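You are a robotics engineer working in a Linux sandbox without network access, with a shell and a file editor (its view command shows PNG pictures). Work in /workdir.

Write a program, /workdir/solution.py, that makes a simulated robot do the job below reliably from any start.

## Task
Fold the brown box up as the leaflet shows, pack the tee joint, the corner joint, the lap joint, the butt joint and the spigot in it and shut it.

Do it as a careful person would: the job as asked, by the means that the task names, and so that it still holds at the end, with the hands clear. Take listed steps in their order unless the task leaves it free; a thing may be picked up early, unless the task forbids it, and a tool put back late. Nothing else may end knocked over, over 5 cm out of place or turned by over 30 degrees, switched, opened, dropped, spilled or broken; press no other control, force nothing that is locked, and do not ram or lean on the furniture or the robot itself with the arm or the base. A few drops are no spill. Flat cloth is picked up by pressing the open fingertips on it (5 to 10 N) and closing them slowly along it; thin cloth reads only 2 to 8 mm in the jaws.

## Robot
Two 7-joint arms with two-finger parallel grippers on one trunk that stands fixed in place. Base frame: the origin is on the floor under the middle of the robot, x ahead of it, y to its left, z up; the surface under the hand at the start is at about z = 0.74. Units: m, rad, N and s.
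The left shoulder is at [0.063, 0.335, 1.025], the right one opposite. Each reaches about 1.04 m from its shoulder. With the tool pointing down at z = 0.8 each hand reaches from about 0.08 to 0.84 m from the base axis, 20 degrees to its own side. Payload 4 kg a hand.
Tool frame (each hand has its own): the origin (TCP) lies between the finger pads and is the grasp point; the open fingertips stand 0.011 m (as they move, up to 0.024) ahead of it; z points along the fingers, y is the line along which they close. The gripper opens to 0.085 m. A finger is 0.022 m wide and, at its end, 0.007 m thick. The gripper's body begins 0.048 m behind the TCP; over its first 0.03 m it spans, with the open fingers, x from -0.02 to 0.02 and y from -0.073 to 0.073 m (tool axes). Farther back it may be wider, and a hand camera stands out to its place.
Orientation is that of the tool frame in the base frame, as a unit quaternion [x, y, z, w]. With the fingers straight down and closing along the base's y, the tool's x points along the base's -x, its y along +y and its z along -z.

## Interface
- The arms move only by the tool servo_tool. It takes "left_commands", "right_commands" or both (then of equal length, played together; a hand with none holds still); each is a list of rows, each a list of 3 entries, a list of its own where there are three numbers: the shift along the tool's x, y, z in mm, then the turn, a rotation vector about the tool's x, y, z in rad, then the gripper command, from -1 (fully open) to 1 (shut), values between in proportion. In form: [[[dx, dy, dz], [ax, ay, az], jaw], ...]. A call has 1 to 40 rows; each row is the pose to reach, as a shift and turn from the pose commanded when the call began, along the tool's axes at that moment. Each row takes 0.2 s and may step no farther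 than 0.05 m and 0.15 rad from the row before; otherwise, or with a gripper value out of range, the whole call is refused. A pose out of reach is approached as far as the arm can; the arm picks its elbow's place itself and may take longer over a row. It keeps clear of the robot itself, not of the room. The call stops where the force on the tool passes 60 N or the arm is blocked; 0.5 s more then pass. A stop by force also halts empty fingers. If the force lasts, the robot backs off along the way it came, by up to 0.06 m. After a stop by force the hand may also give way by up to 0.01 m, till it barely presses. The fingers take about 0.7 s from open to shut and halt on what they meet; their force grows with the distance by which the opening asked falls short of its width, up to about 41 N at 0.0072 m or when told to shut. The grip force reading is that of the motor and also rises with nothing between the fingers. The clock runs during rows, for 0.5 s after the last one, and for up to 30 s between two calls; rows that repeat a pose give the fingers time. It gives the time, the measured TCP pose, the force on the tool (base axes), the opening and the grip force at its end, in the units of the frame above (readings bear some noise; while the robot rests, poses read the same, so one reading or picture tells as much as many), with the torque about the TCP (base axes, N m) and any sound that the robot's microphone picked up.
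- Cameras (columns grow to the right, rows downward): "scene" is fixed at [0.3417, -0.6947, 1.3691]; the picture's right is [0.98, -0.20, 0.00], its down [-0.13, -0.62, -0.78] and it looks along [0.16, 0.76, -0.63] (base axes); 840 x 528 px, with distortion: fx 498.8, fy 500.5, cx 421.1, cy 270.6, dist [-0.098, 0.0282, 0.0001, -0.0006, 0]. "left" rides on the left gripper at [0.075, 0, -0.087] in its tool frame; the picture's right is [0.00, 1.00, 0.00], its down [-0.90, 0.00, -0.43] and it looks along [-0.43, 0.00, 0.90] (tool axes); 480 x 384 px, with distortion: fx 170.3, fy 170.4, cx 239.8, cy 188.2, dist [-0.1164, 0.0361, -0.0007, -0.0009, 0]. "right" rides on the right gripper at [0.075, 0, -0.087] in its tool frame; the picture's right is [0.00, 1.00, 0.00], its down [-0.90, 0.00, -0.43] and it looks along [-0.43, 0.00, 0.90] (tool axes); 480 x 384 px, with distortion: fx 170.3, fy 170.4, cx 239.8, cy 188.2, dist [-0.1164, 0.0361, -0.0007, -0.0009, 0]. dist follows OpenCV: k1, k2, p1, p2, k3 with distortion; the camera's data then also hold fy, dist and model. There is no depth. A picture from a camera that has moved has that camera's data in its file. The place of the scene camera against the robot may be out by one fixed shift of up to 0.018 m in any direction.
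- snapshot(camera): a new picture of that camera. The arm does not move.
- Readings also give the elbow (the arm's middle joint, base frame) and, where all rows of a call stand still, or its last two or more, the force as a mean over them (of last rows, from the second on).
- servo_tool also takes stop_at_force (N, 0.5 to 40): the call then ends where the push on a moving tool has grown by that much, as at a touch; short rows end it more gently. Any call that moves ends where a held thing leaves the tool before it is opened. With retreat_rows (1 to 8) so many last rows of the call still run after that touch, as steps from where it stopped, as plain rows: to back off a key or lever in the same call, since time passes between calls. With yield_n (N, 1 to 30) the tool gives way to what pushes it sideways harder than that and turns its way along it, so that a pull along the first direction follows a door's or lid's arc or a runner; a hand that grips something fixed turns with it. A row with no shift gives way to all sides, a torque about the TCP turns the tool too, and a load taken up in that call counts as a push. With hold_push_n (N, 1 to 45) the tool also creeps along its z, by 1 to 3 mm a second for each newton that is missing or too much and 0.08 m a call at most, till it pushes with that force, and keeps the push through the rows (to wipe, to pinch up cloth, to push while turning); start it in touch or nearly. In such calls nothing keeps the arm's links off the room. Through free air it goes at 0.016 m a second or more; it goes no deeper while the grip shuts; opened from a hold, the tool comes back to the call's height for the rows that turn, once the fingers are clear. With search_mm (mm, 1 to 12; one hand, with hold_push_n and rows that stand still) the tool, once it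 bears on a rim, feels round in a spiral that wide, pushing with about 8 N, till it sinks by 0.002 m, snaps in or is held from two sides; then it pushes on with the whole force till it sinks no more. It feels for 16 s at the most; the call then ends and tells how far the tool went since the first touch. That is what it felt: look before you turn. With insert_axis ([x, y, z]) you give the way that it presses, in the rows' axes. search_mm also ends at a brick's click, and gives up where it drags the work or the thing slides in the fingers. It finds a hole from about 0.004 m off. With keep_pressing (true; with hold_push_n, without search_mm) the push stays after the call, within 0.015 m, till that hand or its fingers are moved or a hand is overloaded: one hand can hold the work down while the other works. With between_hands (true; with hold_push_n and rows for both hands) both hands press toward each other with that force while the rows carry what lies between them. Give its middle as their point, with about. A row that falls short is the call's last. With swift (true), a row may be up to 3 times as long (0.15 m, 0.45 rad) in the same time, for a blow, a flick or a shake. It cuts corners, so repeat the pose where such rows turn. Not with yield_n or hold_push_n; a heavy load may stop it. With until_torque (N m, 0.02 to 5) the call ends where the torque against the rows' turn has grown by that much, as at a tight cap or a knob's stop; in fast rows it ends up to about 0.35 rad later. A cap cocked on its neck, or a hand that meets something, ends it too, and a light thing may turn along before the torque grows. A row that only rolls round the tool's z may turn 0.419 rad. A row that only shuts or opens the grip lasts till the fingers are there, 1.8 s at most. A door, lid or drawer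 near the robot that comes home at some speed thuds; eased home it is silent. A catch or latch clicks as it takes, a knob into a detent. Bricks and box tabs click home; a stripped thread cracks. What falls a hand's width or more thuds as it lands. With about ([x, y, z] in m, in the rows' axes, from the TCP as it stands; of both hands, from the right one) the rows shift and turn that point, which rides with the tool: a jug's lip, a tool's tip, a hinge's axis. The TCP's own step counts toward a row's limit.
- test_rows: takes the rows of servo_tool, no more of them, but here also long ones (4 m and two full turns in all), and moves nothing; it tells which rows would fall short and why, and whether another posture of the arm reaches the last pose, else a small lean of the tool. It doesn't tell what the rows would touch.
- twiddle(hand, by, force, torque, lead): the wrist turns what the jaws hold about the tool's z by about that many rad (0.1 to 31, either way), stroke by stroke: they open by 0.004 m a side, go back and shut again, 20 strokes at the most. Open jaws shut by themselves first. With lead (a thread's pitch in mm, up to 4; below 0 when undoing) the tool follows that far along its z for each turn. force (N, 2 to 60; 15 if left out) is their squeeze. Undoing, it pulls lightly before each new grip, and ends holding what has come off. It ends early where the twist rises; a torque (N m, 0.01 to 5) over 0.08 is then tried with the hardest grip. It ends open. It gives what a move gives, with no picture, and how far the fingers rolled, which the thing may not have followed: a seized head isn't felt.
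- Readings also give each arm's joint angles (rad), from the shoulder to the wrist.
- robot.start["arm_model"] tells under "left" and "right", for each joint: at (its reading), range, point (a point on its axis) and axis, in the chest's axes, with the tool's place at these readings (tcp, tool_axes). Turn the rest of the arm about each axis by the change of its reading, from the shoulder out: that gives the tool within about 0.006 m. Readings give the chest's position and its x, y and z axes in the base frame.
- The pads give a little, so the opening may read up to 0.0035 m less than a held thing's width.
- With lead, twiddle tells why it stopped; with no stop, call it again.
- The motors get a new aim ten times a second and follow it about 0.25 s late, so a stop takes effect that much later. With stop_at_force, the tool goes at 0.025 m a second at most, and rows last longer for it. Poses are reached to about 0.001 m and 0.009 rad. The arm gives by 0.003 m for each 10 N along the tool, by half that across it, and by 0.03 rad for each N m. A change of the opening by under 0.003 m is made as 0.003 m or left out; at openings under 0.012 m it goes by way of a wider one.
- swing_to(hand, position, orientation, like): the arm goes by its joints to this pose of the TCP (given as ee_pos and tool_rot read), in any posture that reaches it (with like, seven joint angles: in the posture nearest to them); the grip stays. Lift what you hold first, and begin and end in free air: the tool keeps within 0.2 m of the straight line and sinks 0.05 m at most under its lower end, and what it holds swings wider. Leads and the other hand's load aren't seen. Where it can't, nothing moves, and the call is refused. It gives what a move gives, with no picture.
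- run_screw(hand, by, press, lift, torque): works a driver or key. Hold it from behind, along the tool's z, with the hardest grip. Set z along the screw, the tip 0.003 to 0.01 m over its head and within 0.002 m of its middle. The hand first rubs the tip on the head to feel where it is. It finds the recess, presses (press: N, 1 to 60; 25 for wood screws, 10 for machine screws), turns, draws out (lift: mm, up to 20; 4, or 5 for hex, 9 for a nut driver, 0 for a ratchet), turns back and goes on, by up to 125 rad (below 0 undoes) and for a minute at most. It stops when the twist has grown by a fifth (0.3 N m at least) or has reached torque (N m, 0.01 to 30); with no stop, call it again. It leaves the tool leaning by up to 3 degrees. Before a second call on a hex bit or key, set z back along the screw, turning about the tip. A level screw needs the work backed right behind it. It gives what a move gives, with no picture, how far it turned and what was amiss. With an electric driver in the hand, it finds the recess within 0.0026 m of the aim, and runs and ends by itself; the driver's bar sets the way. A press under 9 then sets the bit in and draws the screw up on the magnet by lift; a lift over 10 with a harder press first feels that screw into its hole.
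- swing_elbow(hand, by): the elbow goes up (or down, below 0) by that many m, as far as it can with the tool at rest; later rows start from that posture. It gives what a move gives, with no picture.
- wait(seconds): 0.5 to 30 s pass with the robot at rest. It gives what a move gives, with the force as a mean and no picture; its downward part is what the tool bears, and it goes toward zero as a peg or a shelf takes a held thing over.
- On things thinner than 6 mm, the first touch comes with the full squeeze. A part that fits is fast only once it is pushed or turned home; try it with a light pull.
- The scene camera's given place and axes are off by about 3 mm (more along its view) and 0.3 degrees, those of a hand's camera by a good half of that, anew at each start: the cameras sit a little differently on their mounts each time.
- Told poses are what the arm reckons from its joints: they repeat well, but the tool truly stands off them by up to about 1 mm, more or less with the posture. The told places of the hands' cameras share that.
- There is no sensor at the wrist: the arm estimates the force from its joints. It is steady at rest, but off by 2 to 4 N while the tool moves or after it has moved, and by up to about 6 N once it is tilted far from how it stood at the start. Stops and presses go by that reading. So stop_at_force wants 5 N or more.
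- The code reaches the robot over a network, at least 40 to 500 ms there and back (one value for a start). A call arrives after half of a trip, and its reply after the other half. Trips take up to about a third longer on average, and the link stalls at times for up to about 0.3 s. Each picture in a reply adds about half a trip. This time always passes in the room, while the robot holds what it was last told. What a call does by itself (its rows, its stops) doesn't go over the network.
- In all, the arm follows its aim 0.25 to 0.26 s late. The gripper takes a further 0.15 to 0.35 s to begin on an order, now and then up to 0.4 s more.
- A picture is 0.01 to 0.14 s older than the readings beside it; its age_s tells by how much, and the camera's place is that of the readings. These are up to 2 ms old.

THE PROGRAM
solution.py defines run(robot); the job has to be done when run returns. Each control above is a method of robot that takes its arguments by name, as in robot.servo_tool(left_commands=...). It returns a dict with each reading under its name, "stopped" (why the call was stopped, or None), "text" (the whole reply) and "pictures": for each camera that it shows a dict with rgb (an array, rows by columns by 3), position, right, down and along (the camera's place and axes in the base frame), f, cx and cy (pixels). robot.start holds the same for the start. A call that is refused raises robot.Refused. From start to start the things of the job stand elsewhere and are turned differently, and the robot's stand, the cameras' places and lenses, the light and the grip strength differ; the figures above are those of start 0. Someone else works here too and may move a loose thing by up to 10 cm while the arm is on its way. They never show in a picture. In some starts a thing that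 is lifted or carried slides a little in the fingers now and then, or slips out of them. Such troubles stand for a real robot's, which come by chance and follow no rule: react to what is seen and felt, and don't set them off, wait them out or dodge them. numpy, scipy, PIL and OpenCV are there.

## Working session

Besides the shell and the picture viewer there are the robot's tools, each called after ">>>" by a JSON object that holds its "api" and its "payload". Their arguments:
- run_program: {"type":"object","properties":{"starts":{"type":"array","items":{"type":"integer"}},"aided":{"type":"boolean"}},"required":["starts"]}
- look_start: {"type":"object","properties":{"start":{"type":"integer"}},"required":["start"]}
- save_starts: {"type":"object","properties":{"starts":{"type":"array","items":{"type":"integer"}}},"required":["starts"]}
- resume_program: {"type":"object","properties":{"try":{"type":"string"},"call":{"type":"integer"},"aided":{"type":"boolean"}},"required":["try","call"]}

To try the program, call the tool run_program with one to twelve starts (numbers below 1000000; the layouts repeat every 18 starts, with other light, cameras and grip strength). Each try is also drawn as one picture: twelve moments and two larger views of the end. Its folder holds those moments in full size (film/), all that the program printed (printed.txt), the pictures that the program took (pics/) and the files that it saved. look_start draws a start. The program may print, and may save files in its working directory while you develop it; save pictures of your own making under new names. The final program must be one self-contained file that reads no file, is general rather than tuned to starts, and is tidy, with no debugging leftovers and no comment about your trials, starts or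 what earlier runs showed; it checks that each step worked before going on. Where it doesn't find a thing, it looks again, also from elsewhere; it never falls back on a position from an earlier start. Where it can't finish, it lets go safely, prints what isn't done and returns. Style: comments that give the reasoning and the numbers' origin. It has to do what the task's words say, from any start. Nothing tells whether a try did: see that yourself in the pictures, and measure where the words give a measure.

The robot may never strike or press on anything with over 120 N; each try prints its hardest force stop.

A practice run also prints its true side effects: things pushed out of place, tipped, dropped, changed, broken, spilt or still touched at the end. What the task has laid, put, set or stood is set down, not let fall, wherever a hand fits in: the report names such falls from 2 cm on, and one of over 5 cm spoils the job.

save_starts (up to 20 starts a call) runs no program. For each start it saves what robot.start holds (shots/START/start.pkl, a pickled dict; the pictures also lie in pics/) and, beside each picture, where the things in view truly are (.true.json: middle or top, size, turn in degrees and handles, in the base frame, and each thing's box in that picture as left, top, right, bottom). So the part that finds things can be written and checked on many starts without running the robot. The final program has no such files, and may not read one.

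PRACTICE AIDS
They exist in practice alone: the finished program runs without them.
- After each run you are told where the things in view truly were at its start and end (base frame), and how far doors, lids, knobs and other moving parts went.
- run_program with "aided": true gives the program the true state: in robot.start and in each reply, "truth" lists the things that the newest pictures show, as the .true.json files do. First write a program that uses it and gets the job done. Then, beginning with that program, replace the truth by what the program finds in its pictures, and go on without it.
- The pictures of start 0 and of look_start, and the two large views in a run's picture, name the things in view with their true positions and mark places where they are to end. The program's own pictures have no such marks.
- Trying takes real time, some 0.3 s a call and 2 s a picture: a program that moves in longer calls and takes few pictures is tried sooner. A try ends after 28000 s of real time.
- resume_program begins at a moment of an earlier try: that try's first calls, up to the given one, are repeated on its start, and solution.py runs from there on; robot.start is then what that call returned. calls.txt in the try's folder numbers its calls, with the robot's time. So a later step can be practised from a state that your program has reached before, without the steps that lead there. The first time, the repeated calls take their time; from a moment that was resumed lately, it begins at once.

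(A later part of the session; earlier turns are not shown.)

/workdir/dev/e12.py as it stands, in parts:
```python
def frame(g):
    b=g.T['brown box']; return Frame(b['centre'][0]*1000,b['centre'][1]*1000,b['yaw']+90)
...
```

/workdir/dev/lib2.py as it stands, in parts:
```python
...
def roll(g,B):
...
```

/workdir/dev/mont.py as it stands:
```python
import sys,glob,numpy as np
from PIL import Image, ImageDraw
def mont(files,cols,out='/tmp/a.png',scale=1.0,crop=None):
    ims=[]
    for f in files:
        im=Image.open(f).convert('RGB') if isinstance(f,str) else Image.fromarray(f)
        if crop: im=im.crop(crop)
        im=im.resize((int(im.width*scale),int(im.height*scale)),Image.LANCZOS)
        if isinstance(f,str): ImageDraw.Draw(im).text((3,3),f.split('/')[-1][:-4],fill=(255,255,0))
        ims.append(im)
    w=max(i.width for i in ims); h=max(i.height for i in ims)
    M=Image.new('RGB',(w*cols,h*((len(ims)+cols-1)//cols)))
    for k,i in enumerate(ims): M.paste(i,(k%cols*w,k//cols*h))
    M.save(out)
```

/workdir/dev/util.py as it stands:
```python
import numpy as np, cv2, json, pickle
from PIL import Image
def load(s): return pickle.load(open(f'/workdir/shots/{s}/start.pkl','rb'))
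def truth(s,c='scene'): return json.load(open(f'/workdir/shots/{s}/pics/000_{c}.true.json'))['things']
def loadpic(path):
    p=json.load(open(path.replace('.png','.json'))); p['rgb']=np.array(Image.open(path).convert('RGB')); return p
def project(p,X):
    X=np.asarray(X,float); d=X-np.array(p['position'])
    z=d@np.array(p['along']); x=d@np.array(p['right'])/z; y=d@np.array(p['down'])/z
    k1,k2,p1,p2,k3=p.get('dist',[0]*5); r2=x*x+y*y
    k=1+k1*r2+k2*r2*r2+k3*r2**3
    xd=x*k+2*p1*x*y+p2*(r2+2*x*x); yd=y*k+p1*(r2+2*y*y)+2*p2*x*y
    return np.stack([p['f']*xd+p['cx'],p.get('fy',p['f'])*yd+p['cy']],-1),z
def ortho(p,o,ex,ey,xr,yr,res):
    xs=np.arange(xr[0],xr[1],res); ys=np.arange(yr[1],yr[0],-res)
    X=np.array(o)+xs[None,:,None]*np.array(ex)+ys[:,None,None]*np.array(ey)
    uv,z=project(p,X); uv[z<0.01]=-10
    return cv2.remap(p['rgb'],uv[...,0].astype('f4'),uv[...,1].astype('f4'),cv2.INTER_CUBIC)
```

View /tmp/a.png

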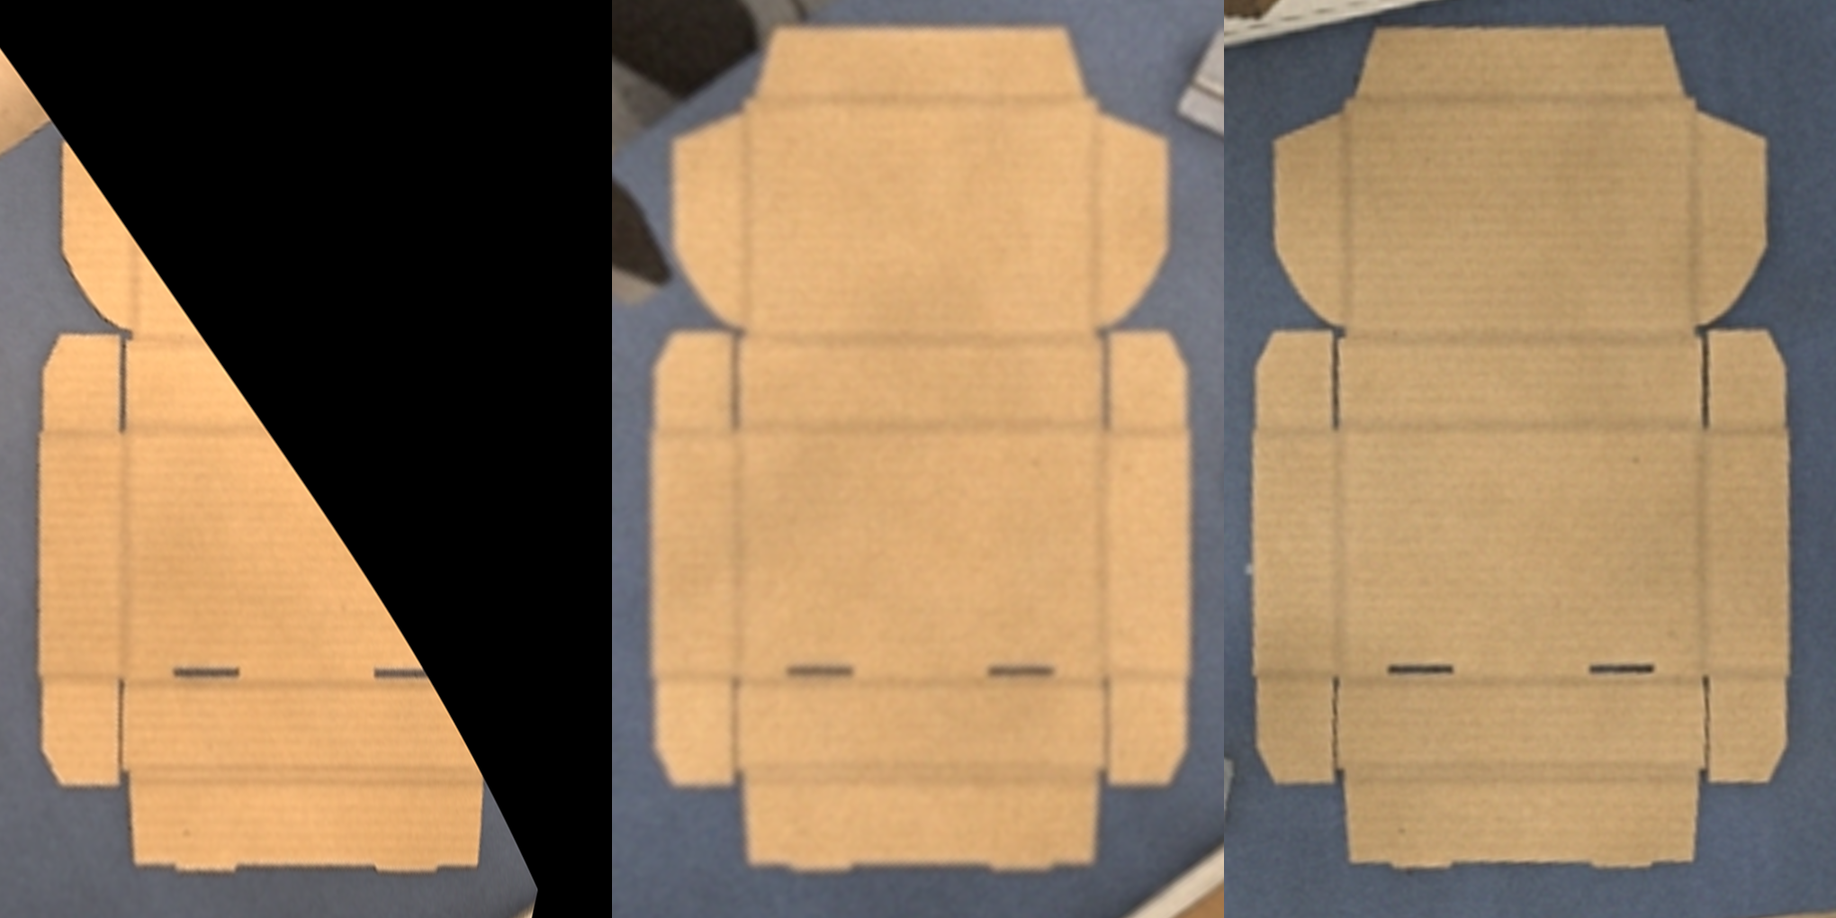

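```bash
mkdir -p /workdir/src; cd /workdir/src; cat > a_geometry.py <<'EOF'
"""Fold the brown mailer box, pack the five weld samples in it and shut it.

Lengths are in mm and angles in degrees, except at the robot's interface.

The box frame has its origin on the table under the middle of the box's base; y points to the
lid and x to the right. The blank is first turned so that its lid points away from the robot.
Every fold is then a fixed path in that frame, and the hand cameras find the frame anew
and check the result between the folds.

Creased card springs back: a crease stays elastic up to about 14 degrees, and beyond that it
comes to rest at about 0.6 of the angle at which it was held for some seconds. A panel that
has to stand by itself is therefore bent to about 160 degrees and held there.
"""
import math

import cv2
import numpy as np
from scipy.optimize import least_squares
from scipy.spatial.transform import Rotation

SIDE = {'right': 1, 'left': -1}          # sign of the box's x on each hand's side
OTHER = {'right': 'left', 'left': 'right'}


class Unfinished(Exception):
    """A step has failed, and trying it again has not helped."""


def sind(angle):
    return math.sin(math.radians(angle))


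def cosd(angle):
    return math.cos(math.radians(angle))


def wrap(angle, period=360):
    return (angle + period / 2) % period - period / 2


def turn(x=0.0, y=0.0, z=0.0):
    """The matrix of a rotation vector given in degrees."""
    return Rotation.from_rotvec(np.radians([x, y, z])).as_matrix()


# --------------------------------------------------------------------------------------
# The blank, as measured in rectified pictures of it
# --------------------------------------------------------------------------------------

CARD = 3.0          # thickness; the hinges lie in the middle of the card
HALF_X = 101.6      # middle of the base to the hinges of the sides
HALF_Y = 71.7       # middle of the base to the hinges of the front and back walls
WALL = 48.0         # height of the walls
EAR_Y = 68.2        # middle of the base to the hinges of the ears
LID_X = 97.0        # middle of the lid to the hinges of its wings
LID = 133.0         # depth of the lid
WING = 40.5         # width of a wing
FLAP = 39.0         # depth of the tuck flap
INNER = 52.0        # top of the front wall to the free edge of the inner wall
TOP = WALL + CARD   # height of the finished box


def make_panels():
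    """name: (parent, a point on the hinge, the way from the hinge across the panel, outline)"""
    def both(*half):
        return [*half, *((-x, y) for x, y in reversed(half))]

    top, lid, edge = HALF_Y + WALL, HALF_Y + WALL + LID, HALF_X + WALL
    rim = top + 6.6
    panels = {
        'base': (None, (0, 0), (0, 1), both((HALF_X, -HALF_Y), (HALF_X, HALF_Y))),
        'front': ('base', (0, -HALF_Y), (0, -1), both((HALF_X, -top), (HALF_X, -HALF_Y))),
        'rim': ('front', (0, -top), (0, -1), both((98, -rim), (98, -top))),
        'inner': ('rim', (0, -rim), (0, -1), both((95.5, -top - INNER), (98, -rim))),
        'back': ('base', (0, HALF_Y), (0, 1), both((HALF_X, HALF_Y), (HALF_X, top))),
        'lid': ('back', (0, top), (0, 1), both((LID_X, top), (LID_X, lid))),
        'flap': ('lid', (0, lid), (0, 1), both((91.5, lid), (80.5, lid + FLAP))),
    }
    for hand, s in SIDE.items():
        def own(*points):
            return [(s * x, y) for x, y in points]

        side = hand + ' side'
        panels[side] = ('base', (s * HALF_X, 0), (s, 0),
                        own((HALF_X, -EAR_Y), (edge, -EAR_Y), (edge, EAR_Y), (HALF_X, EAR_Y)))
        for name, e, end in (('back', 1, 123), ('front', -1, 126.6)):
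            panels[f'{hand} {name} ear'] = (side, (0, e * EAR_Y), (0, e), own(
                (104, e * EAR_Y), (148, e * EAR_Y), (148, e * (end - 20)), (138, e * end), (104, e * end)))
        panels[hand + ' wing'] = ('lid', (s * LID_X, 0), (s, 0), own(
            (LID_X, 122), (108, 128), (117, 137), (127, 150), (LID_X + WING, 171),
            (LID_X + WING, 229), (LID_X, 245.5)))
        panels[hand + ' tab'] = ('inner', (0, -rim), (0, -1), own((39, -175), (73, -175), (73, -160), (39, -160)))
    return panels


PANELS = make_panels()


class Frame:
    """An upright frame on the table; heading is the bearing of its y from the robot's x."""

    def __init__(self, x, y, z, heading):
        self.origin = np.array([x, y, z], float)
        self.heading = heading
        self.axes = turn(z=heading - 90)

    def world(self, points):
        return self.origin + np.asarray(points, float) @ self.axes.T

    def local(self, points):
        return (np.asarray(points, float) - self.origin) @ self.axes

    def pose(self, hand, at, cam=90, lean=(0, 0), gap=0, touch=(0, 0)):
        """The hand's pose that puts a point of the fingertips at `at`.

        cam is the side on which the hand's camera rides: 0 toward y, 90 outward, -90 inward
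        and -180 toward -y. lean tips the wrist toward x and y. gap is the opening. touch is
        the offset of the touching point from the middle between the tips, along x and y.
        """
        lean = self.axes[:2, :2] @ lean
        offset = turn(-lean[1], lean[0]) @ self.axes @ [*touch, -tip_ahead(gap)]
        return np.array([*(self.world(at) - offset), self.heading - SIDE[hand] * cam, *lean, gap])


def tip_ahead(gap):
    """How far the fingertips stand ahead of the TCP: they ride on links 57.5 long, which
    gives the 11 (open) to 24 (shut) of the gripper's data."""
    return math.sqrt(57.5 ** 2 - (gap / 2 - 5.7) ** 2) - 33.4


def corners(box, folds):
    """Each panel's corners, on both faces, in the base frame, with the hinges at `folds`."""
    placed, found = {None: (box.axes, box.origin)}, {}
    for name, (parent, hinge, across, outline) in PANELS.items():
        axes, origin = placed[parent]
        angle = folds.get(name, 0)
        if angle:
            fold, pivot = turn(across[1] * angle, -across[0] * angle), np.array([*hinge, CARD / 2])
            axes, origin = axes @ fold, origin + axes @ (pivot - fold @ pivot)
        placed[name] = axes, origin
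        found[name] = origin + np.array([(x, y, z) for z in (0, CARD) for x, y in outline]) @ axes.T
    return found


def lid_point(back, lid, along, off=0.0):
    """Box (y, z) of a point `along` the lid from its hinge and `off` it to the outside."""
    slope = back + lid
    return np.array([HALF_Y + WALL * cosd(back) + along * cosd(slope) + off * sind(slope),
                     CARD / 2 + WALL * sind(back) + along * sind(slope) - off * cosd(slope)])

EOF
cat > b_vision.py <<'EOF'

# --------------------------------------------------------------------------------------
# Seeing
# --------------------------------------------------------------------------------------

# On a scale of warmth from the blue table (0) to the brown card (1), bare steel reads about
# 0.4 and the sheen of the lamps on the table up to 0.25.
IS_TABLE, IS_CARD = 0.25, 0.7


class Camera:
    """What is learnt about one hand camera: its colour cast and the error of its mount."""

    def __init__(self):
        self.table, self.card = None, None      # log(red / blue) of the two
        self.mount = np.zeros(6)                # shift and turn in the camera's own axes


class Picture:
    """A snapshot, freed of lens distortion."""

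    def __init__(self, shot, camera):
        self.camera = camera
        self.position = np.array(shot['position'], float) * 1000
        self.axes = np.array([shot['right'], shot['down'], shot['along']], float).T
        self.f, self.middle = shot['f'], np.array([shot['cx'], shot['cy']])
        lens = np.array([[self.f, 0, shot['cx']], [0, shot.get('fy', self.f), shot['cy']], [0, 0, 1]])
        ideal = np.array([[self.f, 0, shot['cx']], [0, self.f, shot['cy']], [0, 0, 1]])
        rgb = np.asarray(shot['rgb'], np.float32)
        maps = cv2.initUndistortRectifyMap(lens, np.array(shot.get('dist', [0.0] * 5), float), None,
                                           ideal, rgb.shape[1::-1], cv2.CV_32FC1)
        rgb = cv2.remap(cv2.GaussianBlur(rgb, (0, 0), 0.6), *maps, cv2.INTER_LINEAR,
                        borderMode=cv2.BORDER_REPLICATE)
        self.red, self.blue = rgb[..., 0] + 8, rgb[..., 2] + 8      # 8 levels damp the grain in shadows
        self.chroma = np.log(self.red / self.blue)

    def warmth(self):
        return (self.chroma - self.camera.table) / (self.camera.card - self.camera.table)

    def place(self):
        mount = self.camera.mount
        return self.position + self.axes @ mount[:3], self.axes @ turn(*mount[3:])

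    def project(self, points):
        """Pixels of points in the base frame; those behind the camera land far outside."""
        position, axes = self.place()
        seen = (points - position) @ axes
        return self.middle + self.f * seen[..., :2] / np.maximum(seen[..., 2:], 5)

    def on_plane(self, pixels, z):
        """Where the rays through pixels meet the level z."""
        position, axes = self.place()
        flat = (np.asarray(pixels, float) - self.middle) / self.f
        rays = np.concatenate([flat, np.ones_like(flat[..., :1])], -1) @ axes.T
        return position + rays * (z - position[2]) / np.minimum(rays[..., 2:], -1e-3)

    def cover(self, solids):
        """The mask of the pixels that convex solids, given by their corners, cover."""
        mask = np.zeros(self.chroma.shape, np.uint8)
        for points in solids:
            hull = cv2.convexHull(np.round(self.project(points) * 8).astype(np.int32))
            cv2.fillConvexPoly(mask, hull, 1, shift=3)
        return mask


def sample(image, pixels):
    """The image's values at pixels (an array of rows x columns x 2); NaN outside it."""
    pixels = pixels.astype(np.float32)
    return cv2.remap(image.astype(np.float32), pixels[..., 0], pixels[..., 1], cv2.INTER_LINEAR,
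                     borderMode=cv2.BORDER_CONSTANT, borderValue=math.nan)


def find_edges(picture, solids, reach):
    """Match the model's outline to steps from card to table, up to `reach` pixels from it.

    A match is: the numbers of the two corners that the outline runs between, the share of
    the way from one to the other, the outward normal, and the pixel of the step. Asking for
    card on one side and table on the other leaves out fingers, samples, floor and shadows.
    """
    ends, shares, normals, pixels, first = [], [], [], [], 0
    position, axes = picture.place()
    for points in solids:
        seen, depth = picture.project(points), (points - position) @ axes[:, 2]
        hull = cv2.convexHull(seen.astype(np.float32), returnPoints=False)[:, 0]
        for a, b in zip(hull, np.roll(hull, -1)):
            run = seen[b] - seen[a]
            length = np.linalg.norm(run)
            if length < 7 or min(depth[a], depth[b]) < 30:
                continue
            for part in np.arange(3, length - 3, 3) / length:
                ends.append((first + a, first + b))
                shares.append(part * depth[a] / (part * depth[a] + (1 - part) * depth[b]))
                normals.append(np.array([run[1], -run[0]]) / length)
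                pixels.append(seen[a] + part * run)
        first += len(points)
    ends, shares = np.array(ends, int).reshape(-1, 2), np.array(shares)
    normals, pixels = np.reshape(normals, (-1, 2)), np.reshape(pixels, (-1, 2))
    if not len(ends):
        return ends, shares, normals, pixels
    offsets = np.arange(-reach - 3, reach + 3.1, 0.5)
    lines = pixels[:, None] + offsets[:, None] * normals[:, None]
    exposed = np.all(sample(picture.cover(solids), lines[:, (offsets >= 2) & (offsets <= 4)]) < 0.5, 1)
    warmth = sample(picture.warmth(), lines)
    # Red less the table's share of blue mixes linearly in a blurred edge, unlike the warmth.
    brown = sample(picture.red - math.exp(picture.camera.table) * picture.blue, lines)
    fall = np.nan_to_num(brown[:, 3:-7] - brown[:, 7:-3])       # over 2 pixels, 3 from the line's ends
    steps = fall[:, 1:-1] * ((warmth[:, :-12] > IS_CARD) & (warmth[:, 12:] < IS_TABLE + 0.1))
    rows, best = np.arange(len(ends)), steps.argmax(1)
    before, peak, after = (fall[rows, best + k] for k in range(3))
    good = exposed & (steps[rows, best] > 8) & (peak >= before) & (peak > after)
    fine = 0.25 * (before - after) / np.minimum(before - 2 * peak + after, -1e-6)
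    pixels = pixels + (offsets[best + 6] + fine)[:, None] * normals
    return ends[good], shares[good], normals[good], pixels[good]


def fit_box(pictures, box, folds, free=(), calibrate=False, reaches=(8, 4, 2)):
    """Fit the box's place, and the hinges named in `free`, to its outline in the pictures.

    With calibrate the cameras' mounts are fitted too, which takes views from all round.
    Returns the frame, the hinge angles and the number of outline points that agree.
    """
    cameras = list({id(p.camera): p.camera for p in pictures}.values()) if calibrate else []
    start = np.array([*box.origin[:2], box.heading, *(folds.get(name, 0) for name in free), *[0] * 6 * len(cameras)])
    # Loose priors keep what no edge shows where it was; the mounts' are the cameras' stated errors.
    spread = np.array([30, 30, 10, *[15] * len(free), *([1, 1, 1, 0.1, 0.1, 0.1] * len(cameras))])

    def model(values):
        for camera, mount in zip(cameras, values[3 + len(free):].reshape(-1, 6)):
            camera.mount = mount
        return Frame(*values[:2], box.origin[2], values[2]), {**folds, **dict(zip(free, values[3:]))}

    def misses(values):
        points = np.vstack(list(corners(*model(values)).values()))
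        across = [((p.project(points[ends[:, 0]] + shares[:, None] * np.diff(points[ends], axis=1)[:, 0])
                    - pixels) * normals).sum(1) for p, (ends, shares, normals, pixels) in zip(pictures, edges)]
        return np.concatenate([*across, (values - start) / spread])

    values = start
    for reach in reaches:
        solids = list(corners(*model(values)).values())
        edges = [find_edges(p, solids, reach) for p in pictures]
        values = least_squares(misses, values, loss='soft_l1', f_scale=reach / 4, x_scale=spread, max_nfev=20).x
    agree = int((abs(misses(values)[:-len(values)]) < 1).sum())
    return *model(values), agree


def hinge_angle(pictures, box, folds, name, angles):
    """Of these angles for one hinge, the one at which the model covers card and spares table."""
    votes = []
    for p in pictures:
        warmth = p.warmth()
        votes.append(0.5 * (warmth > IS_CARD) - (warmth < IS_TABLE))    # the floor can pass for card

    def score(angle):
        solids = corners(box, {**folds, name: angle}).values()
        return sum((p.cover(solids) * vote).sum() for p, vote in zip(pictures, votes))

    return max(angles, key=score)


class Plan:
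    """The table from above, put together from several pictures."""

    CELL = 2.5
    XS, YS = np.arange(100, 1000, CELL), np.arange(-600, 600, CELL)     # all that the hands reach

    def __init__(self, pictures, z):
        self.z = z
        self.points = np.stack([*np.meshgrid(self.XS, self.YS, indexing='ij'),
                                np.full((len(self.XS), len(self.YS)), z + CARD)], -1)
        pixels = [p.project(self.points) for p in pictures]
        self.learn_colours(pictures, pixels)
        views = np.array([sample(p.warmth(), at) for p, at in zip(pictures, pixels)])
        # Fingers, sheen and tall things only hide the table, each in a few views: so a cell
        # is bare table if any view shows it so.
        self.coldest = np.where(np.isnan(views), 2, views).min(0)
        self.table = self.coldest < IS_TABLE - 0.05
        self.card = ~self.table & ((views > IS_CARD).sum(0) >= 0.4 * np.maximum((views < 9).sum(0), 1))

    def learn_colours(self, pictures, pixels):
        """In front of the robot the commonest cold colour is the table, and the warm one the card."""
        near = (abs(self.points[..., 0] - 550) < 170) & (abs(self.points[..., 1]) < 400)
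        for camera in {p.camera for p in pictures if p.camera.table is None}:
            seen = np.concatenate([sample(p.chroma, at)[near] for p, at in zip(pictures, pixels) if p.camera is camera])
            seen = seen[~np.isnan(seen)]
            middle = np.percentile(seen, [5, 95]).mean()
            camera.table = np.percentile(seen[seen < middle], 35)       # under the sheen
            camera.card = np.median(seen[seen > middle + 0.15])

    def cells(self, points):
        """(column, row) of points in the base frame."""
        return ((np.asarray(points)[..., :2] - [self.XS[0], self.YS[0]]) / self.CELL)[..., ::-1]

    def footprint(self, box, folds):
        mask = np.zeros(self.table.shape, np.uint8)
        for points in corners(box, folds).values():
            cv2.fillConvexPoly(mask, cv2.convexHull(np.round(self.cells(points)).astype(np.int32)), 1)
        return mask

    def find_box(self, folds):
        """Try the box's outline at every place and heading: card inside it, table around it."""
        pad, half, best = 90, 130, (-1, None)       # in cells: the lid ends 292 mm from the origin
        card, table = (cv2.copyMakeBorder(m.astype(np.float32), *[pad] * 4, cv2.BORDER_CONSTANT)
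                       for m in (self.card, self.table))
        for heading in range(-180, 180, 4):
            middle = Frame(self.XS[half], self.YS[half], self.z, heading)
            inside = self.footprint(middle, folds)[:2 * half + 1, :2 * half + 1]
            around = cv2.dilate(inside, np.ones((13, 13), np.uint8)) - inside
            score = (cv2.matchTemplate(card, np.float32(inside / inside.sum()), cv2.TM_CCORR)
                     + cv2.matchTemplate(table, np.float32(around / around.sum()), cv2.TM_CCORR))
            _, top, _, (column, row) = cv2.minMaxLoc(score)
            if top > best[0]:
                best = top, Frame(self.XS[row + half - pad], self.YS[column + half - pad], self.z, heading)
        return best[1] if best[0] > 1.4 else None       # 2 is a perfect match, bare floor gives 1
EOF
cd /workdir/dev; cat > tv.py <<'EOF'
import sys,glob,json,time
sys.path.insert(0,'/workdir/dev')
from util import loadpic
from mont import mont
exec(open('/workdir/src/a_geometry.py').read()+open('/workdir/src/b_vision.py').read())
np.set_printoptions(suppress=True,precision=2,linewidth=200)
POSES=json.load(open('/workdir/dev/poses.json'))
def survey(run,n=8):
    F=sorted(glob.glob(run+'/pics/*.png'))[3:]
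    cams={h:Camera() for h in SIDE}
    return F,cams,[Picture(loadpic(f),cams['left' if 'left' in f else 'right']) for f in F]
def overlay(p,box,folds,reach=3,scale=2):
    im=np.dstack([p.red-8,(p.red+p.blue)/2-8,p.blue-8]).clip(0,255).astype('u1'); im=cv2.resize(im,None,fx=scale,fy=scale,interpolation=cv2.INTER_CUBIC)
    S=list(corners(box,folds).values())
    for pts in S:
        cv2.polylines(im,[cv2.convexHull(np.round(((p.project(pts)+0.5)*scale-0.5)*8).astype(np.int32))],True,(0,255,0),1,cv2.LINE_AA,3)
    for q in find_edges(p,S,reach)[3]: cv2.circle(im,tuple(np.round((q+0.5)*scale-0.5).astype(int)),1,(255,0,0),-1)
    return im
EOF
cat > t1.py <<'EOF'
from tv import *
for s in (19,21,31,32):
    F,cams,P=survey('/workdir/runs/051_start%d'%s); P=P[:8]
    t=time.time(); plan=Plan(P,740); t1=time.time(); b=plan.find_box({}); t2=time.time()
    x,y,z,yaw=POSES[s%18] if isinstance(POSES,list) else POSES[str(s%18)]
    print(s,'true',x*1000,y*1000,np.degrees(yaw)+90,'coarse',b.origin,b.heading,[(round(c.table,2),round(c.card,2)) for c in cams.values()])
    b0,_,n=fit_box(P,b,{}); print(' nocal',b0.origin,b0.heading,n)
    b1,_,n=fit_box(P,b,{},calibrate=True); print(' cal',b1.origin,b1.heading,n,[c.mount for c in cams.values()],'t',t1-t,t2-t1,time.time()-t2)
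    for p in P:
        b2,_,n=fit_box([p],b1,{}); print('   ',(b2.origin-b1.origin)[:2],'%.2f'%(b2.heading-b1.heading),n,end='')
    print()
    if s==19: mont([overlay(P[k],b1,{}) for k in (1,2,5,6)],2)
EOF
python3 t1.py
```

```text
19 true 611.0 29.0 145.32639418812317 coarse [612.5  27.5 740. ] 144 [(np.float32(-0.08), np.float32(0.66)), (np.float32(-0.18), np.float32(0.57))]
 nocal [611.45  29.54 740.  ] 145.47851181327977 689
 cal [611.09  29.45 740.  ] 145.49522946946814 1128 [array([ 0.15,  0.8 , -0.23, -0.21,  0.2 , -0.21]), array([ 1.51, -0.61,  0.83,  0.09,  0.13, -0.16])] t 0.10293006896972656 1.5609679222106934 0.45188164710998535
    [-0.17  0.17] -0.00 140    [-0.58  0.05] -0.03 124    [ 0.18 -0.03] -0.15 111    [-0.19  0.23] -0.02 145    [ 0.12 -0.36] 0.09 155    [ 0.39 -0.17] 0.05 168    [0.99 0.47] -0.01 118    [-0.32 -0.31] -0.01 163
21 true 551.0 -69.0 -49.390004074593634 coarse [552.5 -70.  740. ] -48 [(np.float32(-0.22), np.float32(0.55)), (np.float32(-0.18), np.float32(0.55))]
 nocal [551.93 -69.64 740.  ] -49.362249069723134 876
 cal [551.41 -69.21 740.  ] -49.303200363458515 966 [array([ 0.02, -0.64,  2.12, -0.02,  0.07, -0.09]), array([ 0.41, -0.91, -0.46,  0.01, -0.15, -0.11])] t 0.0601344108581543 1.297672986984253 0.4515054225921631
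    [-0.31  0.02] 0.24 111    [-0.72  0.75] -0.10 100    [ 0.07 -1.44] 0.08 126    [-1.21  1.71] -0.02 84    [ 0.8  -0.94] 0.06 157    [0.16 0.61] -0.15 155    [ 0.09 -0.16] 0.05 181    [-0.7   0.97] -0.16 91
31 true 368.0 40.0 9.243127965801918 coarse [367.5  42.5 740. ] 8 [(np.float32(-0.29), np.float32(0.47)), (np.float32(-0.32), np.float32(0.44))]
 nocal [367.1  39.5 740. ] 9.301706596337345 724
 cal [367.7   39.19 740.  ] 9.410534299556401 1128 [array([ 2.04,  0.47,  3.41, -0.17,  0.28, -0.37]), array([ 1.5 ,  1.2 ,  1.21, -0.06, -0.08, -0.3 ])] t 0.05549120903015137 1.143784761428833 0.4250833988189697
    [0.23 0.11] 0.07 154    [-0.24 -0.07] -0.04 161    [-0.12  0.21] 0.01 119    [-0.1  -0.23] 0.03 143    [ 0.55 -0.1 ] 0.02 145    [ 0.3  -0.07] -0.03 139    [0.08 0.71] 0.05 116    [-0.33 -0.46] -0.05 155
32 true 578.0 -8.0 -82.77961883380507 coarse [577.5  -7.5 740. ] -84 [(np.float32(-0.26), np.float32(0.44)), (np.float32(-0.19), np.float32(0.48))]
 nocal [577.36  -8.21 740.  ] -82.9860017459006 981
 cal [576.96  -7.81 740.  ] -82.79712158093842 1121 [array([ 1.72,  0.98, -1.29,  0.07, -0.03, -0.3 ]), array([ 0.58,  0.45,  2.79,  0.02,  0.08, -0.02])] t 0.05287361145019531 1.4773259162902832 0.4770545959472656
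    [ 0.32 -0.29] 0.11 125    [0.01 0.3 ] -0.13 129    [-0.2  -1.26] 0.06 135    [-0.47  1.57] -0.18 111    [ 0.12 -0.97] 0.15 171    [0.13 0.89] -0.19 168    [-0.01 -0.38] 0.11 174    [-0.06  1.26] -0.19 122
```

```bash
cd /workdir/dev; cat > t2.py <<'EOF'
from tv import *
for s in (19,21,31,32):
    F,cams,P=survey('/workdir/runs/051_start%d'%s); P=P[:8]
    plan=Plan(P,740); b=plan.find_box({})
    out=[]
    for z in (736,738,740,742,744):
        b.origin[2]=z
        b1,_,n=fit_box(P,b,{},calibrate=True); out.append((z,n))
    b.origin[2]=740; b1,_,n=fit_box(P,b,{},calibrate=True)
    print(s,out)
    S=list(corners(b1,{}).values()); V=np.vstack(S)
    R=[]
    for p in P:
        e,sh,nn,px=find_edges(p,S,2); X=V[e[:,0]]+sh[:,None]*(V[e[:,1]]-V[e[:,0]])
        r=((px-p.project(X))*nn).sum(1)
        Y=p.on_plane(p.project(X)+nn,X[:,2:].mean()); 
        R.append(np.c_[r,X[:,2]-740,b1.local(X)[:,:2],np.full(len(r),p.camera is cams['left'])])
    R=np.vstack(R)
    for c in (0,1):
      for nm,m in (('top',R[:,1]>2),('bottom',R[:,1]<1)):
        m=m&(R[:,4]==c); print('  ',c,nm,m.sum(),'mean %.2f sd %.2f'%(R[m,0].mean(),R[m,0].std()))
EOF
python3 t2.py
```

```text
19 [(736, 1121), (738, 1125), (740, 1128), (742, 1125), (744, 1122)]
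   0 top 351 mean 0.04 sd 0.41
   0 bottom 183 mean -0.27 sd 0.23
   1 top 555 mean 0.03 sd 0.35
   1 bottom 55 mean 0.30 sd 0.14
21 [(736, 908), (738, 939), (740, 966), (742, 987), (744, 995)]
   0 top 538 mean 0.05 sd 0.46
   0 bottom 52 mean -0.02 sd 0.27
   1 top 301 mean 0.08 sd 0.23
   1 bottom 145 mean 0.80 sd 0.50
31 [(736, 1132), (738, 1132), (740, 1128), (742, 1129), (744, 1134)]
   0 top 331 mean 0.08 sd 0.40
   0 bottom 216 mean -0.24 sd 0.27
   1 top 567 mean -0.03 sd 0.32
   1 bottom 32 mean 0.03 sd 0.26
32 [(736, 1099), (738, 1116), (740, 1121), (742, 1124), (744, 1114)]
   0 top 520 mean 0.04 sd 0.38
   0 bottom 88 mean -0.03 sd 0.35
   1 top 414 mean 0.16 sd 0.42
   1 bottom 134 mean 0.43 sd 0.48
```

View /tmp/a.png

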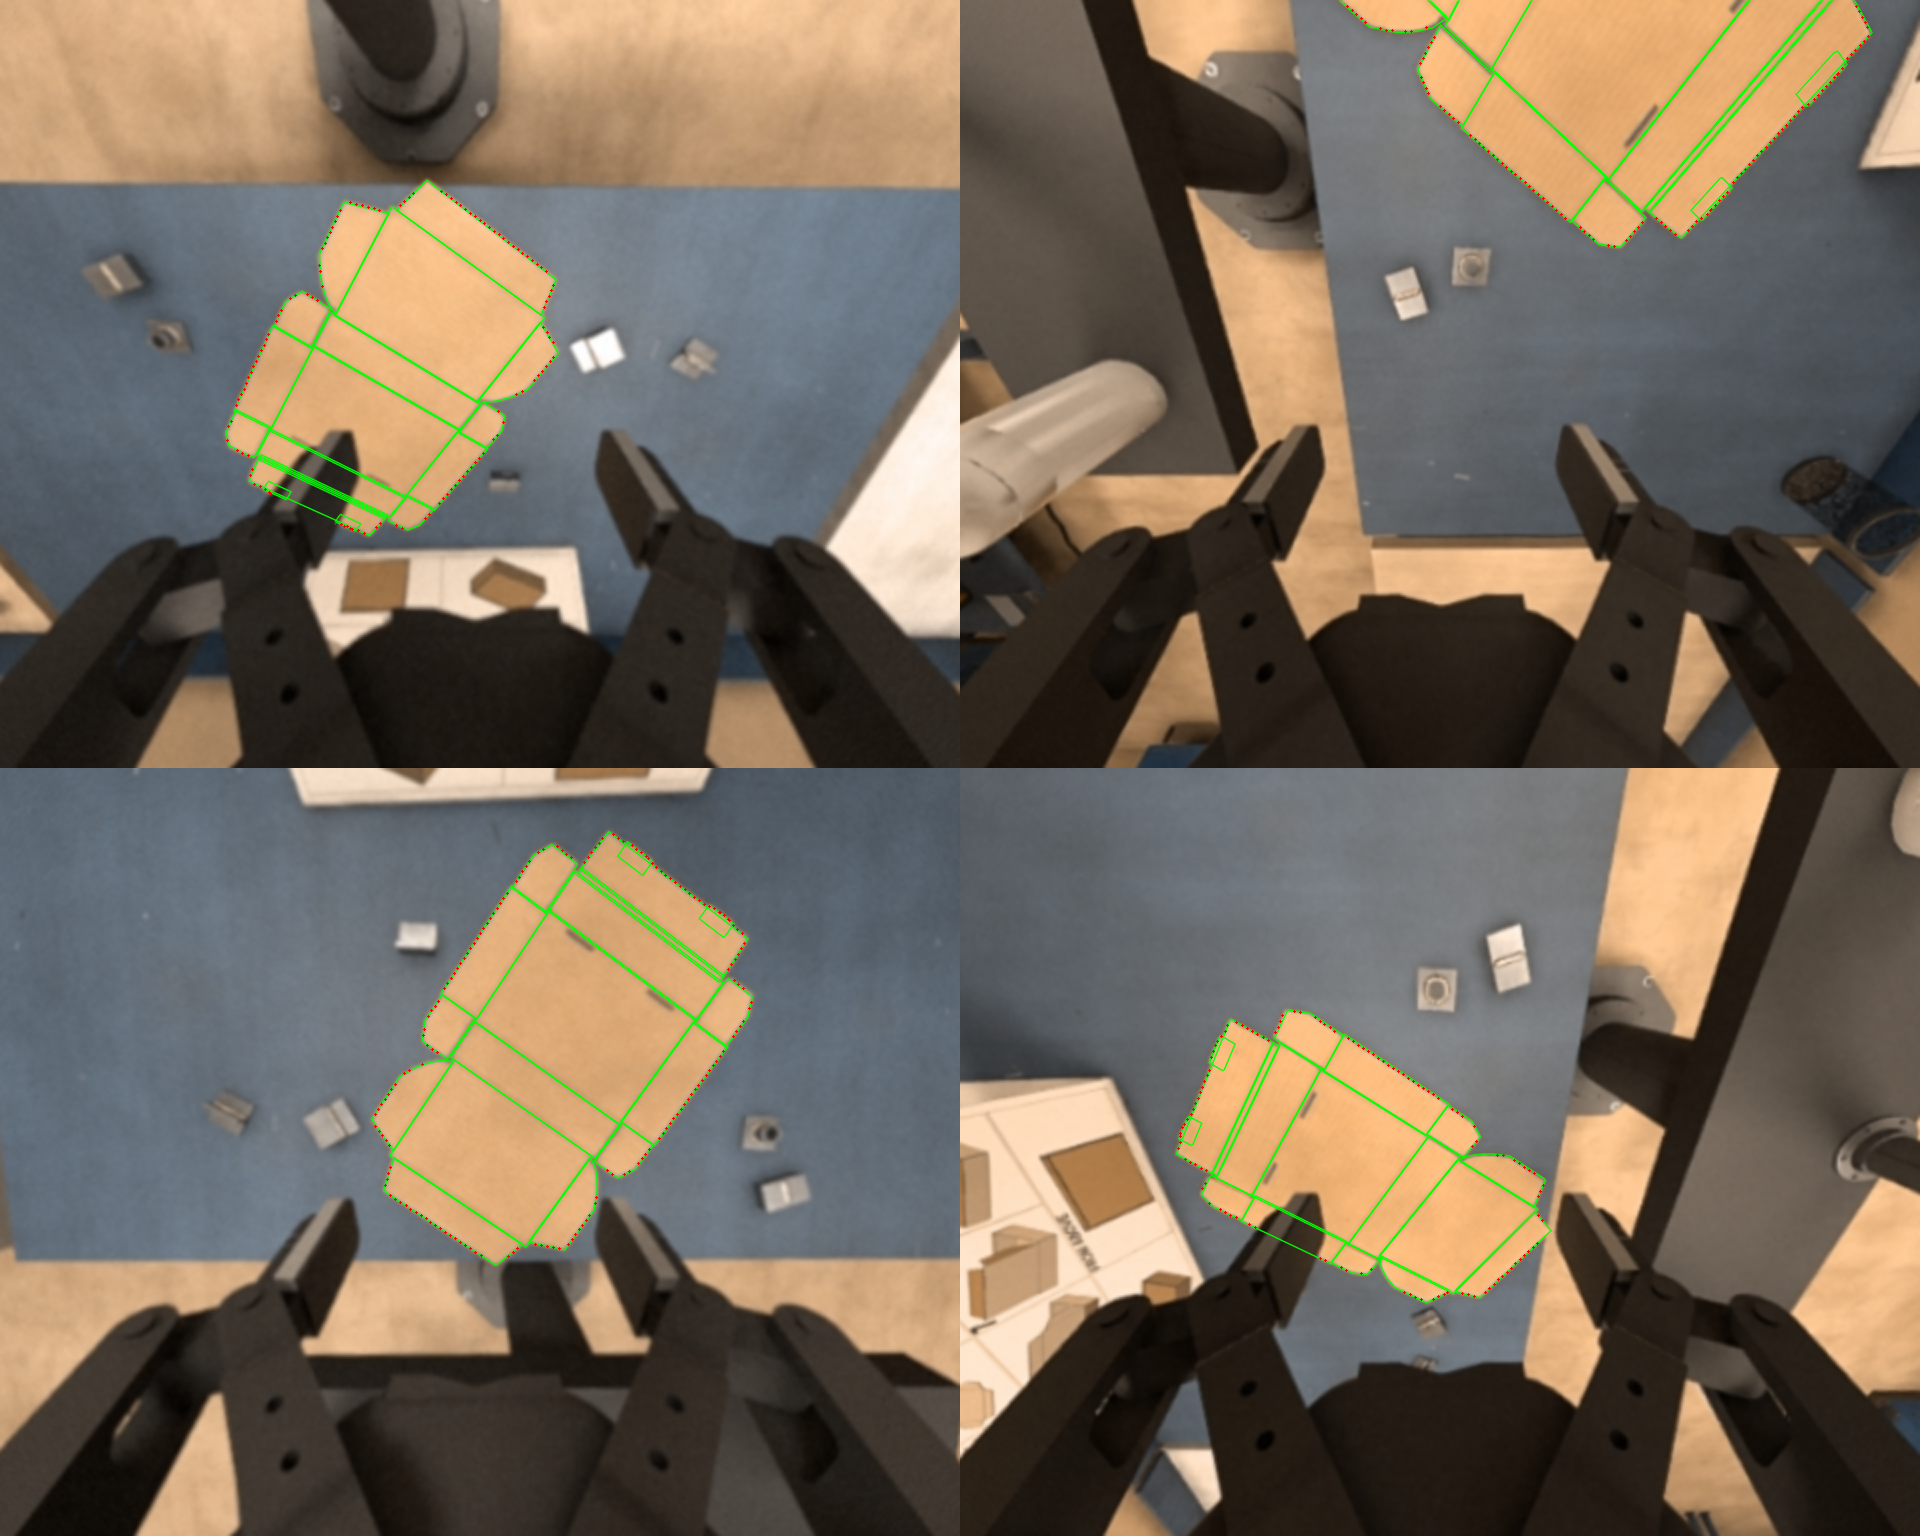

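```bash
cd /workdir/dev; python3 - <<'EOF'
from tv import *
import matplotlib
EOF
cat > t3.py <<'EOF'
import tv
from tv import *
for s,k in ((21,5),(21,4),(32,7),(19,4),(31,4)):
    F,cams,P=survey('/workdir/runs/051_start%d'%s); P=P[:8]
    plan=Plan(P,740); b=plan.find_box({}); b1,_,n=fit_box(P,b,{},calibrate=True)
    S=list(corners(b1,{}).values()); V=np.vstack(S); p=P[k]
    e,sh,nn,px=find_edges(p,S,2); X=V[e[:,0]]+sh[:,None]*(V[e[:,1]]-V[e[:,0]])
    off=np.arange(-5,5.1,1); L=p.project(X)[:,None]+off[:,None]*nn[:,None]
    for nm,m in (('top',X[:,2]>742),('bot',X[:,2]<741)):
        print(s,k,nm,m.sum(),'R',np.round(sample(p.red,L)[m].mean(0)),'B',np.round(sample(p.blue,L)[m].mean(0)),'W',sample(p.warmth(),L)[m].mean(0))
EOF
python3 t3.py
```

```text
21 5 top 122 R [213. 212. 210. 203. 185. 155. 124. 105.  97.  96.  96.] B [123. 123. 126. 127. 126. 118. 110. 108. 111. 113. 114.] W [1.   0.99 0.95 0.88 0.77 0.61 0.4  0.19 0.06 0.01 0.  ]
21 5 bot 40 R [209. 209. 208. 204. 195. 174. 146. 121. 107. 102. 102.] B [119. 119. 120. 121. 122. 119. 114. 110. 111. 114. 116.] W [1.01 1.01 0.99 0.96 0.88 0.76 0.57 0.36 0.18 0.09 0.06]
21 4 top 159 R [199. 199. 199. 196. 181. 148. 114.  97.  91.  90.  90.] B [115. 115. 117. 122. 123. 113. 103. 102. 105. 107. 108.] W [1.01 1.   0.98 0.91 0.79 0.63 0.41 0.21 0.1  0.06 0.05]
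21 4 bot 3 R [214. 214. 214. 207. 184. 143. 112. 101.  99.  99.  99.] B [123. 124. 127. 131. 129. 117. 110. 113. 117. 118. 119.] W [1.01 1.   0.97 0.89 0.75 0.55 0.3  0.13 0.06 0.05 0.05]
32 7 top 88 R [221. 221. 221. 217. 202. 165. 128. 109. 104. 103. 103.] B [136. 137. 138. 142. 143. 132. 120. 120. 123. 125. 125.] W [ 1.01  1.01  0.98  0.92  0.79  0.61  0.37  0.14  0.03 -0.   -0.  ]
32 7 bot 34 R [223. 223. 223. 221. 214. 190. 153. 127. 119. 118. 118.] B [136. 136. 137. 139. 142. 138. 127. 125. 130. 135. 137.] W [1.02 1.02 1.01 0.97 0.89 0.76 0.55 0.31 0.15 0.08 0.06]
19 4 top 120 R [234. 234. 233. 228. 208. 168. 130. 113. 108. 107. 107.] B [121. 122. 125. 129. 129. 116. 105. 106. 110. 112. 112.] W [1.   0.99 0.95 0.87 0.75 0.6  0.4  0.2  0.09 0.05 0.05]
19 4 bot 38 R [230. 230. 229. 223. 201. 158. 126. 115. 113. 113. 114.] B [119. 119. 121. 126. 124. 112. 106. 112. 115. 117. 118.] W [1.   0.99 0.96 0.88 0.75 0.57 0.33 0.16 0.09 0.07 0.07]
31 4 top 102 R [190. 190. 190. 187. 171. 139. 107.  92.  87.  86.  84.] B [119. 120. 122. 127. 127. 117. 108. 108. 110. 111. 109.] W [1.   1.   0.96 0.89 0.77 0.59 0.37 0.18 0.08 0.06 0.06]
31 4 bot 47 R [193. 193. 192. 188. 169. 132. 103.  95.  93.  94.  95.] B [121. 122. 123. 126. 125. 112. 107. 112. 117. 119. 120.] W [1.   1.   0.97 0.91 0.79 0.59 0.34 0.16 0.1  0.08 0.07]Traceback (most recent call last):
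  File "<stdin>", line 2, in <module>
ModuleNotFoundError: No module named 'matplotlib'
```

```bash
cd /workdir/dev; cat > t4.py <<'EOF'
import tv
from tv import *
for s in (19,21,31,32):
    F,cams,P=survey('/workdir/runs/051_start%d'%s); P=P[:8]
    plan=Plan(P,740); b=plan.find_box({}); b1,_,n=fit_box(P,b,{},calibrate=True)
    S=list(corners(b1,{}).values()); V=np.vstack(S)
    for h in SIDE:
        Q=[p for p in P if p.camera is cams[h]]; D=[]
        for p in Q:
            e,sh,nn,px=find_edges(p,S,3); X=V[e[:,0]]+sh[:,None]*(V[e[:,1]]-V[e[:,0]]); D.append((b1.local(X),nn,px))
        m0=cams[h].mount.copy()
        def res(v,use):
            v=v*use; cams[h].mount=m0+v[:6]; B=Frame(*(b1.origin+[v[6],v[7],v[13]]),b1.heading+v[8]); out=[]
            for p,(X,nn,px) in zip(Q,D):
                u=(p.project(B.world(X))-p.middle); r2=(u**2).sum(1,keepdims=True)/p.f**2
                u=u*(1+v[9]/100+v[10]/100*r2)+p.middle+[v[14],v[15]]
                out.append(((u-px)*nn).sum(1)+v[11])
            return np.concatenate(out+[v*0.02])
        for nm,ks in (('base',[]),('bias',[11]),('f',[9,11]),('k1',[9,10,11]),('pp',[11,14,15]),('all',[9,10,11,14,15])):
            use=np.zeros(16); use[:9]=1; use[ks]=1
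            r=least_squares(res,np.zeros(16),args=(use,),loss='soft_l1',f_scale=0.5)
            print(s,h,nm,'rms %.3f'%r.fun[:-16].std(),m0+r.x[:6],r.x[6:9],r.x[ks])
        cams[h].mount=m0
EOF
python3 t4.py
```

```text
19 right base rms 0.348 [ 0.09  0.18 -0.18 -0.27  0.12  0.17] [ 1.44 -0.74 -0.4 ] []
19 right bias rms 0.334 [ 0.27  0.24  0.96 -0.23  0.13  0.1 ] [ 0.97 -1.27 -0.33] [-0.26]
19 right f rms 0.334 [ 0.28  0.19  0.76 -0.24  0.13  0.1 ] [ 0.97 -1.28 -0.34] [ 0.06 -0.27]
19 right k1 rms 0.324 [ 0.63 -0.25  2.67 -0.29  0.11  0.04] [ 0.74 -1.06 -0.27] [-0.28 -0.26 -0.21]
19 right pp rms 0.328 [-1.53 -0.4   0.75 -0.19  0.1   0.18] [ 1.23 -1.16 -0.4 ] [-0.18 -0.84 -0.46]
19 right all rms 0.313 [-1.75 -1.21  1.88 -0.28  0.06  0.12] [ 0.99 -0.93 -0.34] [-0.1  -0.31 -0.12 -1.16 -0.49]
19 left base rms 0.338 [ 1.54 -0.4   0.89  0.11  0.1  -0.06] [-0.37 -0.24 -0.09] []
19 left bias rms 0.334 [ 1.42 -0.29  0.23  0.1   0.11 -0.04] [-0.33 -0.44 -0.11] [0.15]
19 left f rms 0.301 [ 0.58 -1.93 -6.3  -0.12  0.22 -0.06] [-0.43 -0.13 -0.05] [ 1.95 -0.03]
19 left k1 rms 0.294 [ 1.08 -1.16 -7.34 -0.03  0.16 -0.08] [-0.46 -0.05 -0.03] [2.04 0.26 0.02]
19 left pp rms 0.329 [ 1.53 -1.67  0.69  0.18  0.11 -0.04] [-0.34 -0.44 -0.11] [ 0.13  0.06 -0.9 ]
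19 left all rms 0.291 [ 1.4  -0.56 -9.43 -0.19  0.21 -0.11] [-0.42  0.04 -0.  ] [2.56 0.2  0.   0.32 0.81]
21 right base rms 0.401 [0.04 0.09 2.04 0.07 0.02 0.05] [ 0.49 -0.73 -0.06] []
21 right bias rms 0.396 [-0.26  0.03  1.33  0.04  0.04  0.09] [ 0.74 -0.72 -0.1 ] [0.16]
21 right f rms 0.354 [-0.15 -2.55 -5.7  -0.28  0.05  0.04] [ 0.14 -0.9  -0.07] [ 2.26 -0.15]
21 right k1 rms 0.354 [-0.14 -2.57 -5.53 -0.28  0.05  0.04] [ 0.14 -0.9  -0.07] [ 2.23 -0.02 -0.16]
21 right pp rms 0.372 [ 1.74 -1.97  2.05  0.19  0.07  0.02] [ 0.62 -0.65 -0.07] [ 0.17  1.   -1.4 ]
21 right all rms 0.350 [ 1.29 -2.22 -5.46 -0.25  0.07 -0.  ] [ 0.16 -0.76 -0.05] [ 2.13  0.02 -0.09  0.72  0.  ]
21 left base rms 0.369 [ 0.21 -1.65  0.68 -0.05 -0.12 -0.2 ] [-0.38  1.57  0.04] []
21 left bias rms 0.369 [ 0.15 -1.74 -0.26 -0.08 -0.12 -0.2 ] [-0.27  0.99  0.04] [0.18]
21 left f rms 0.331 [  0.82  -3.28 -13.69  -0.35  -0.16  -0.26] [-0.11  0.87  0.09] [3.29 0.11]
21 left k1 rms 0.314 [ 0.79 -1.39 -8.65 -0.08 -0.13 -0.31] [0.17 1.02 0.11] [1.71 0.35 0.13]
21 left pp rms 0.340 [-3.9  -1.88 -0.36 -0.11 -0.16 -0.14] [-0.3   1.05  0.  ] [ 0.15 -1.98  0.03]
21 left all rms 0.305 [  0.63  -0.75 -11.88  -0.32  -0.13  -0.27] [-0.07  1.1   0.07] [ 2.57  0.23  0.1  -0.02  1.05]
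31 right base rms 0.377 [ 2.31  0.42  3.39 -0.16  0.19 -0.11] [ 1.2   0.77 -0.22] []
31 right bias rms 0.372 [ 2.41  0.38  4.16 -0.13  0.18 -0.11] [ 1.39  0.35 -0.23] [-0.17]
31 right f rms 0.369 [ 2.47 -0.44  1.14 -0.25  0.17 -0.09] [ 1.45  0.27 -0.27] [ 0.89 -0.23]
31 right k1 rms 0.352 [ 2.74 -1.1   5.62 -0.34  0.16 -0.23] [ 0.81  0.47 -0.14] [-0.18 -0.52 -0.01]
31 right pp rms 0.359 [ 4.38  1.25  4.12 -0.23  0.25 -0.24] [ 1.12  0.04 -0.15] [-0.22  1.11  0.77]
31 right all rms 0.345 [ 3.43 -0.28  3.78 -0.43  0.21 -0.26] [ 0.78  0.23 -0.12] [ 0.28 -0.43 -0.09  0.46  0.72]
31 left base rms 0.304 [ 2.18  1.2   1.16 -0.07 -0.17 -0.29] [-0.19 -0.09 -0.07] []
31 left bias rms 0.303 [ 2.13  1.17  1.39 -0.06 -0.16 -0.29] [-0.15 -0.02 -0.07] [-0.06]
31 left f rms 0.301 [ 2.04  0.55 -0.73 -0.14 -0.15 -0.29] [-0.17  0.02 -0.07] [ 0.62 -0.09]
31 left k1 rms 0.302 [ 2.11  0.63 -3.82 -0.14 -0.16 -0.3 ] [-0.07  0.08 -0.06] [ 1.32  0.28 -0.1 ]
31 left pp rms 0.299 [ 0.66  0.99  1.45 -0.06 -0.18 -0.23] [-0.18  0.04 -0.1 ] [-0.07 -0.71 -0.08]
31 left all rms 0.299 [ 1.04  1.4  -5.68 -0.22 -0.21 -0.23] [-0.1   0.21 -0.11] [ 1.74  0.39 -0.12 -0.65  0.59]
32 right base rms 0.321 [ 1.98  1.9  -1.25  0.21 -0.09 -0.23] [ 0.35 -0.87  0.01] []
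32 right bias rms 0.321 [ 1.95  1.93 -1.43  0.21 -0.08 -0.23] [ 0.39 -0.85  0.01] [0.04]
32 right f rms 0.310 [ 2.02  0.47 -5.8   0.01 -0.09 -0.25] [ 0.13 -1.09  0.03] [ 1.3  -0.11]
32 right k1 rms 0.310 [ 1.93  0.65 -6.9   0.04 -0.08 -0.24] [ 0.14 -1.16  0.03] [ 1.51  0.15 -0.11]
32 right pp rms 0.314 [ 3.08  0.74 -1.02  0.29 -0.04 -0.3 ] [ 0.27 -0.87  0.05] [ 0.01  0.63 -0.77]
32 right all rms 0.308 [ 2.66  0.73 -6.5   0.05 -0.06 -0.27] [ 0.13 -1.08  0.04] [ 1.38  0.15 -0.09  0.38 -0.01]
32 left base rms 0.352 [ 0.7   0.88  3.63  0.1   0.06 -0.05] [-0.18  1.35 -0.1 ] []
32 left bias rms 0.352 [ 0.69  0.89  3.54  0.1   0.06 -0.04] [-0.17  1.31 -0.11] [0.02]
32 left f rms 0.316 [ 0.49 -2.23 -7.64 -0.33  0.11 -0.1 ] [-0.21  1.78 -0.04] [ 2.98 -0.12]
32 left k1 rms 0.315 [ 0.55 -1.48 -6.25 -0.24  0.12 -0.15] [-0.03  1.79 -0.01] [ 2.47  0.14 -0.08]
32 left pp rms 0.323 [-1.98 -2.07  3.85  0.32 -0.    0.01] [-0.07  1.23 -0.15] [ 0.05 -1.46 -2.03]
32 left all rms 0.310 [-0.92 -2.08 -2.57  0.01  0.06 -0.1 ] [ 0.03  1.6  -0.06] [ 1.55  0.13 -0.02 -0.83 -1.06]
```

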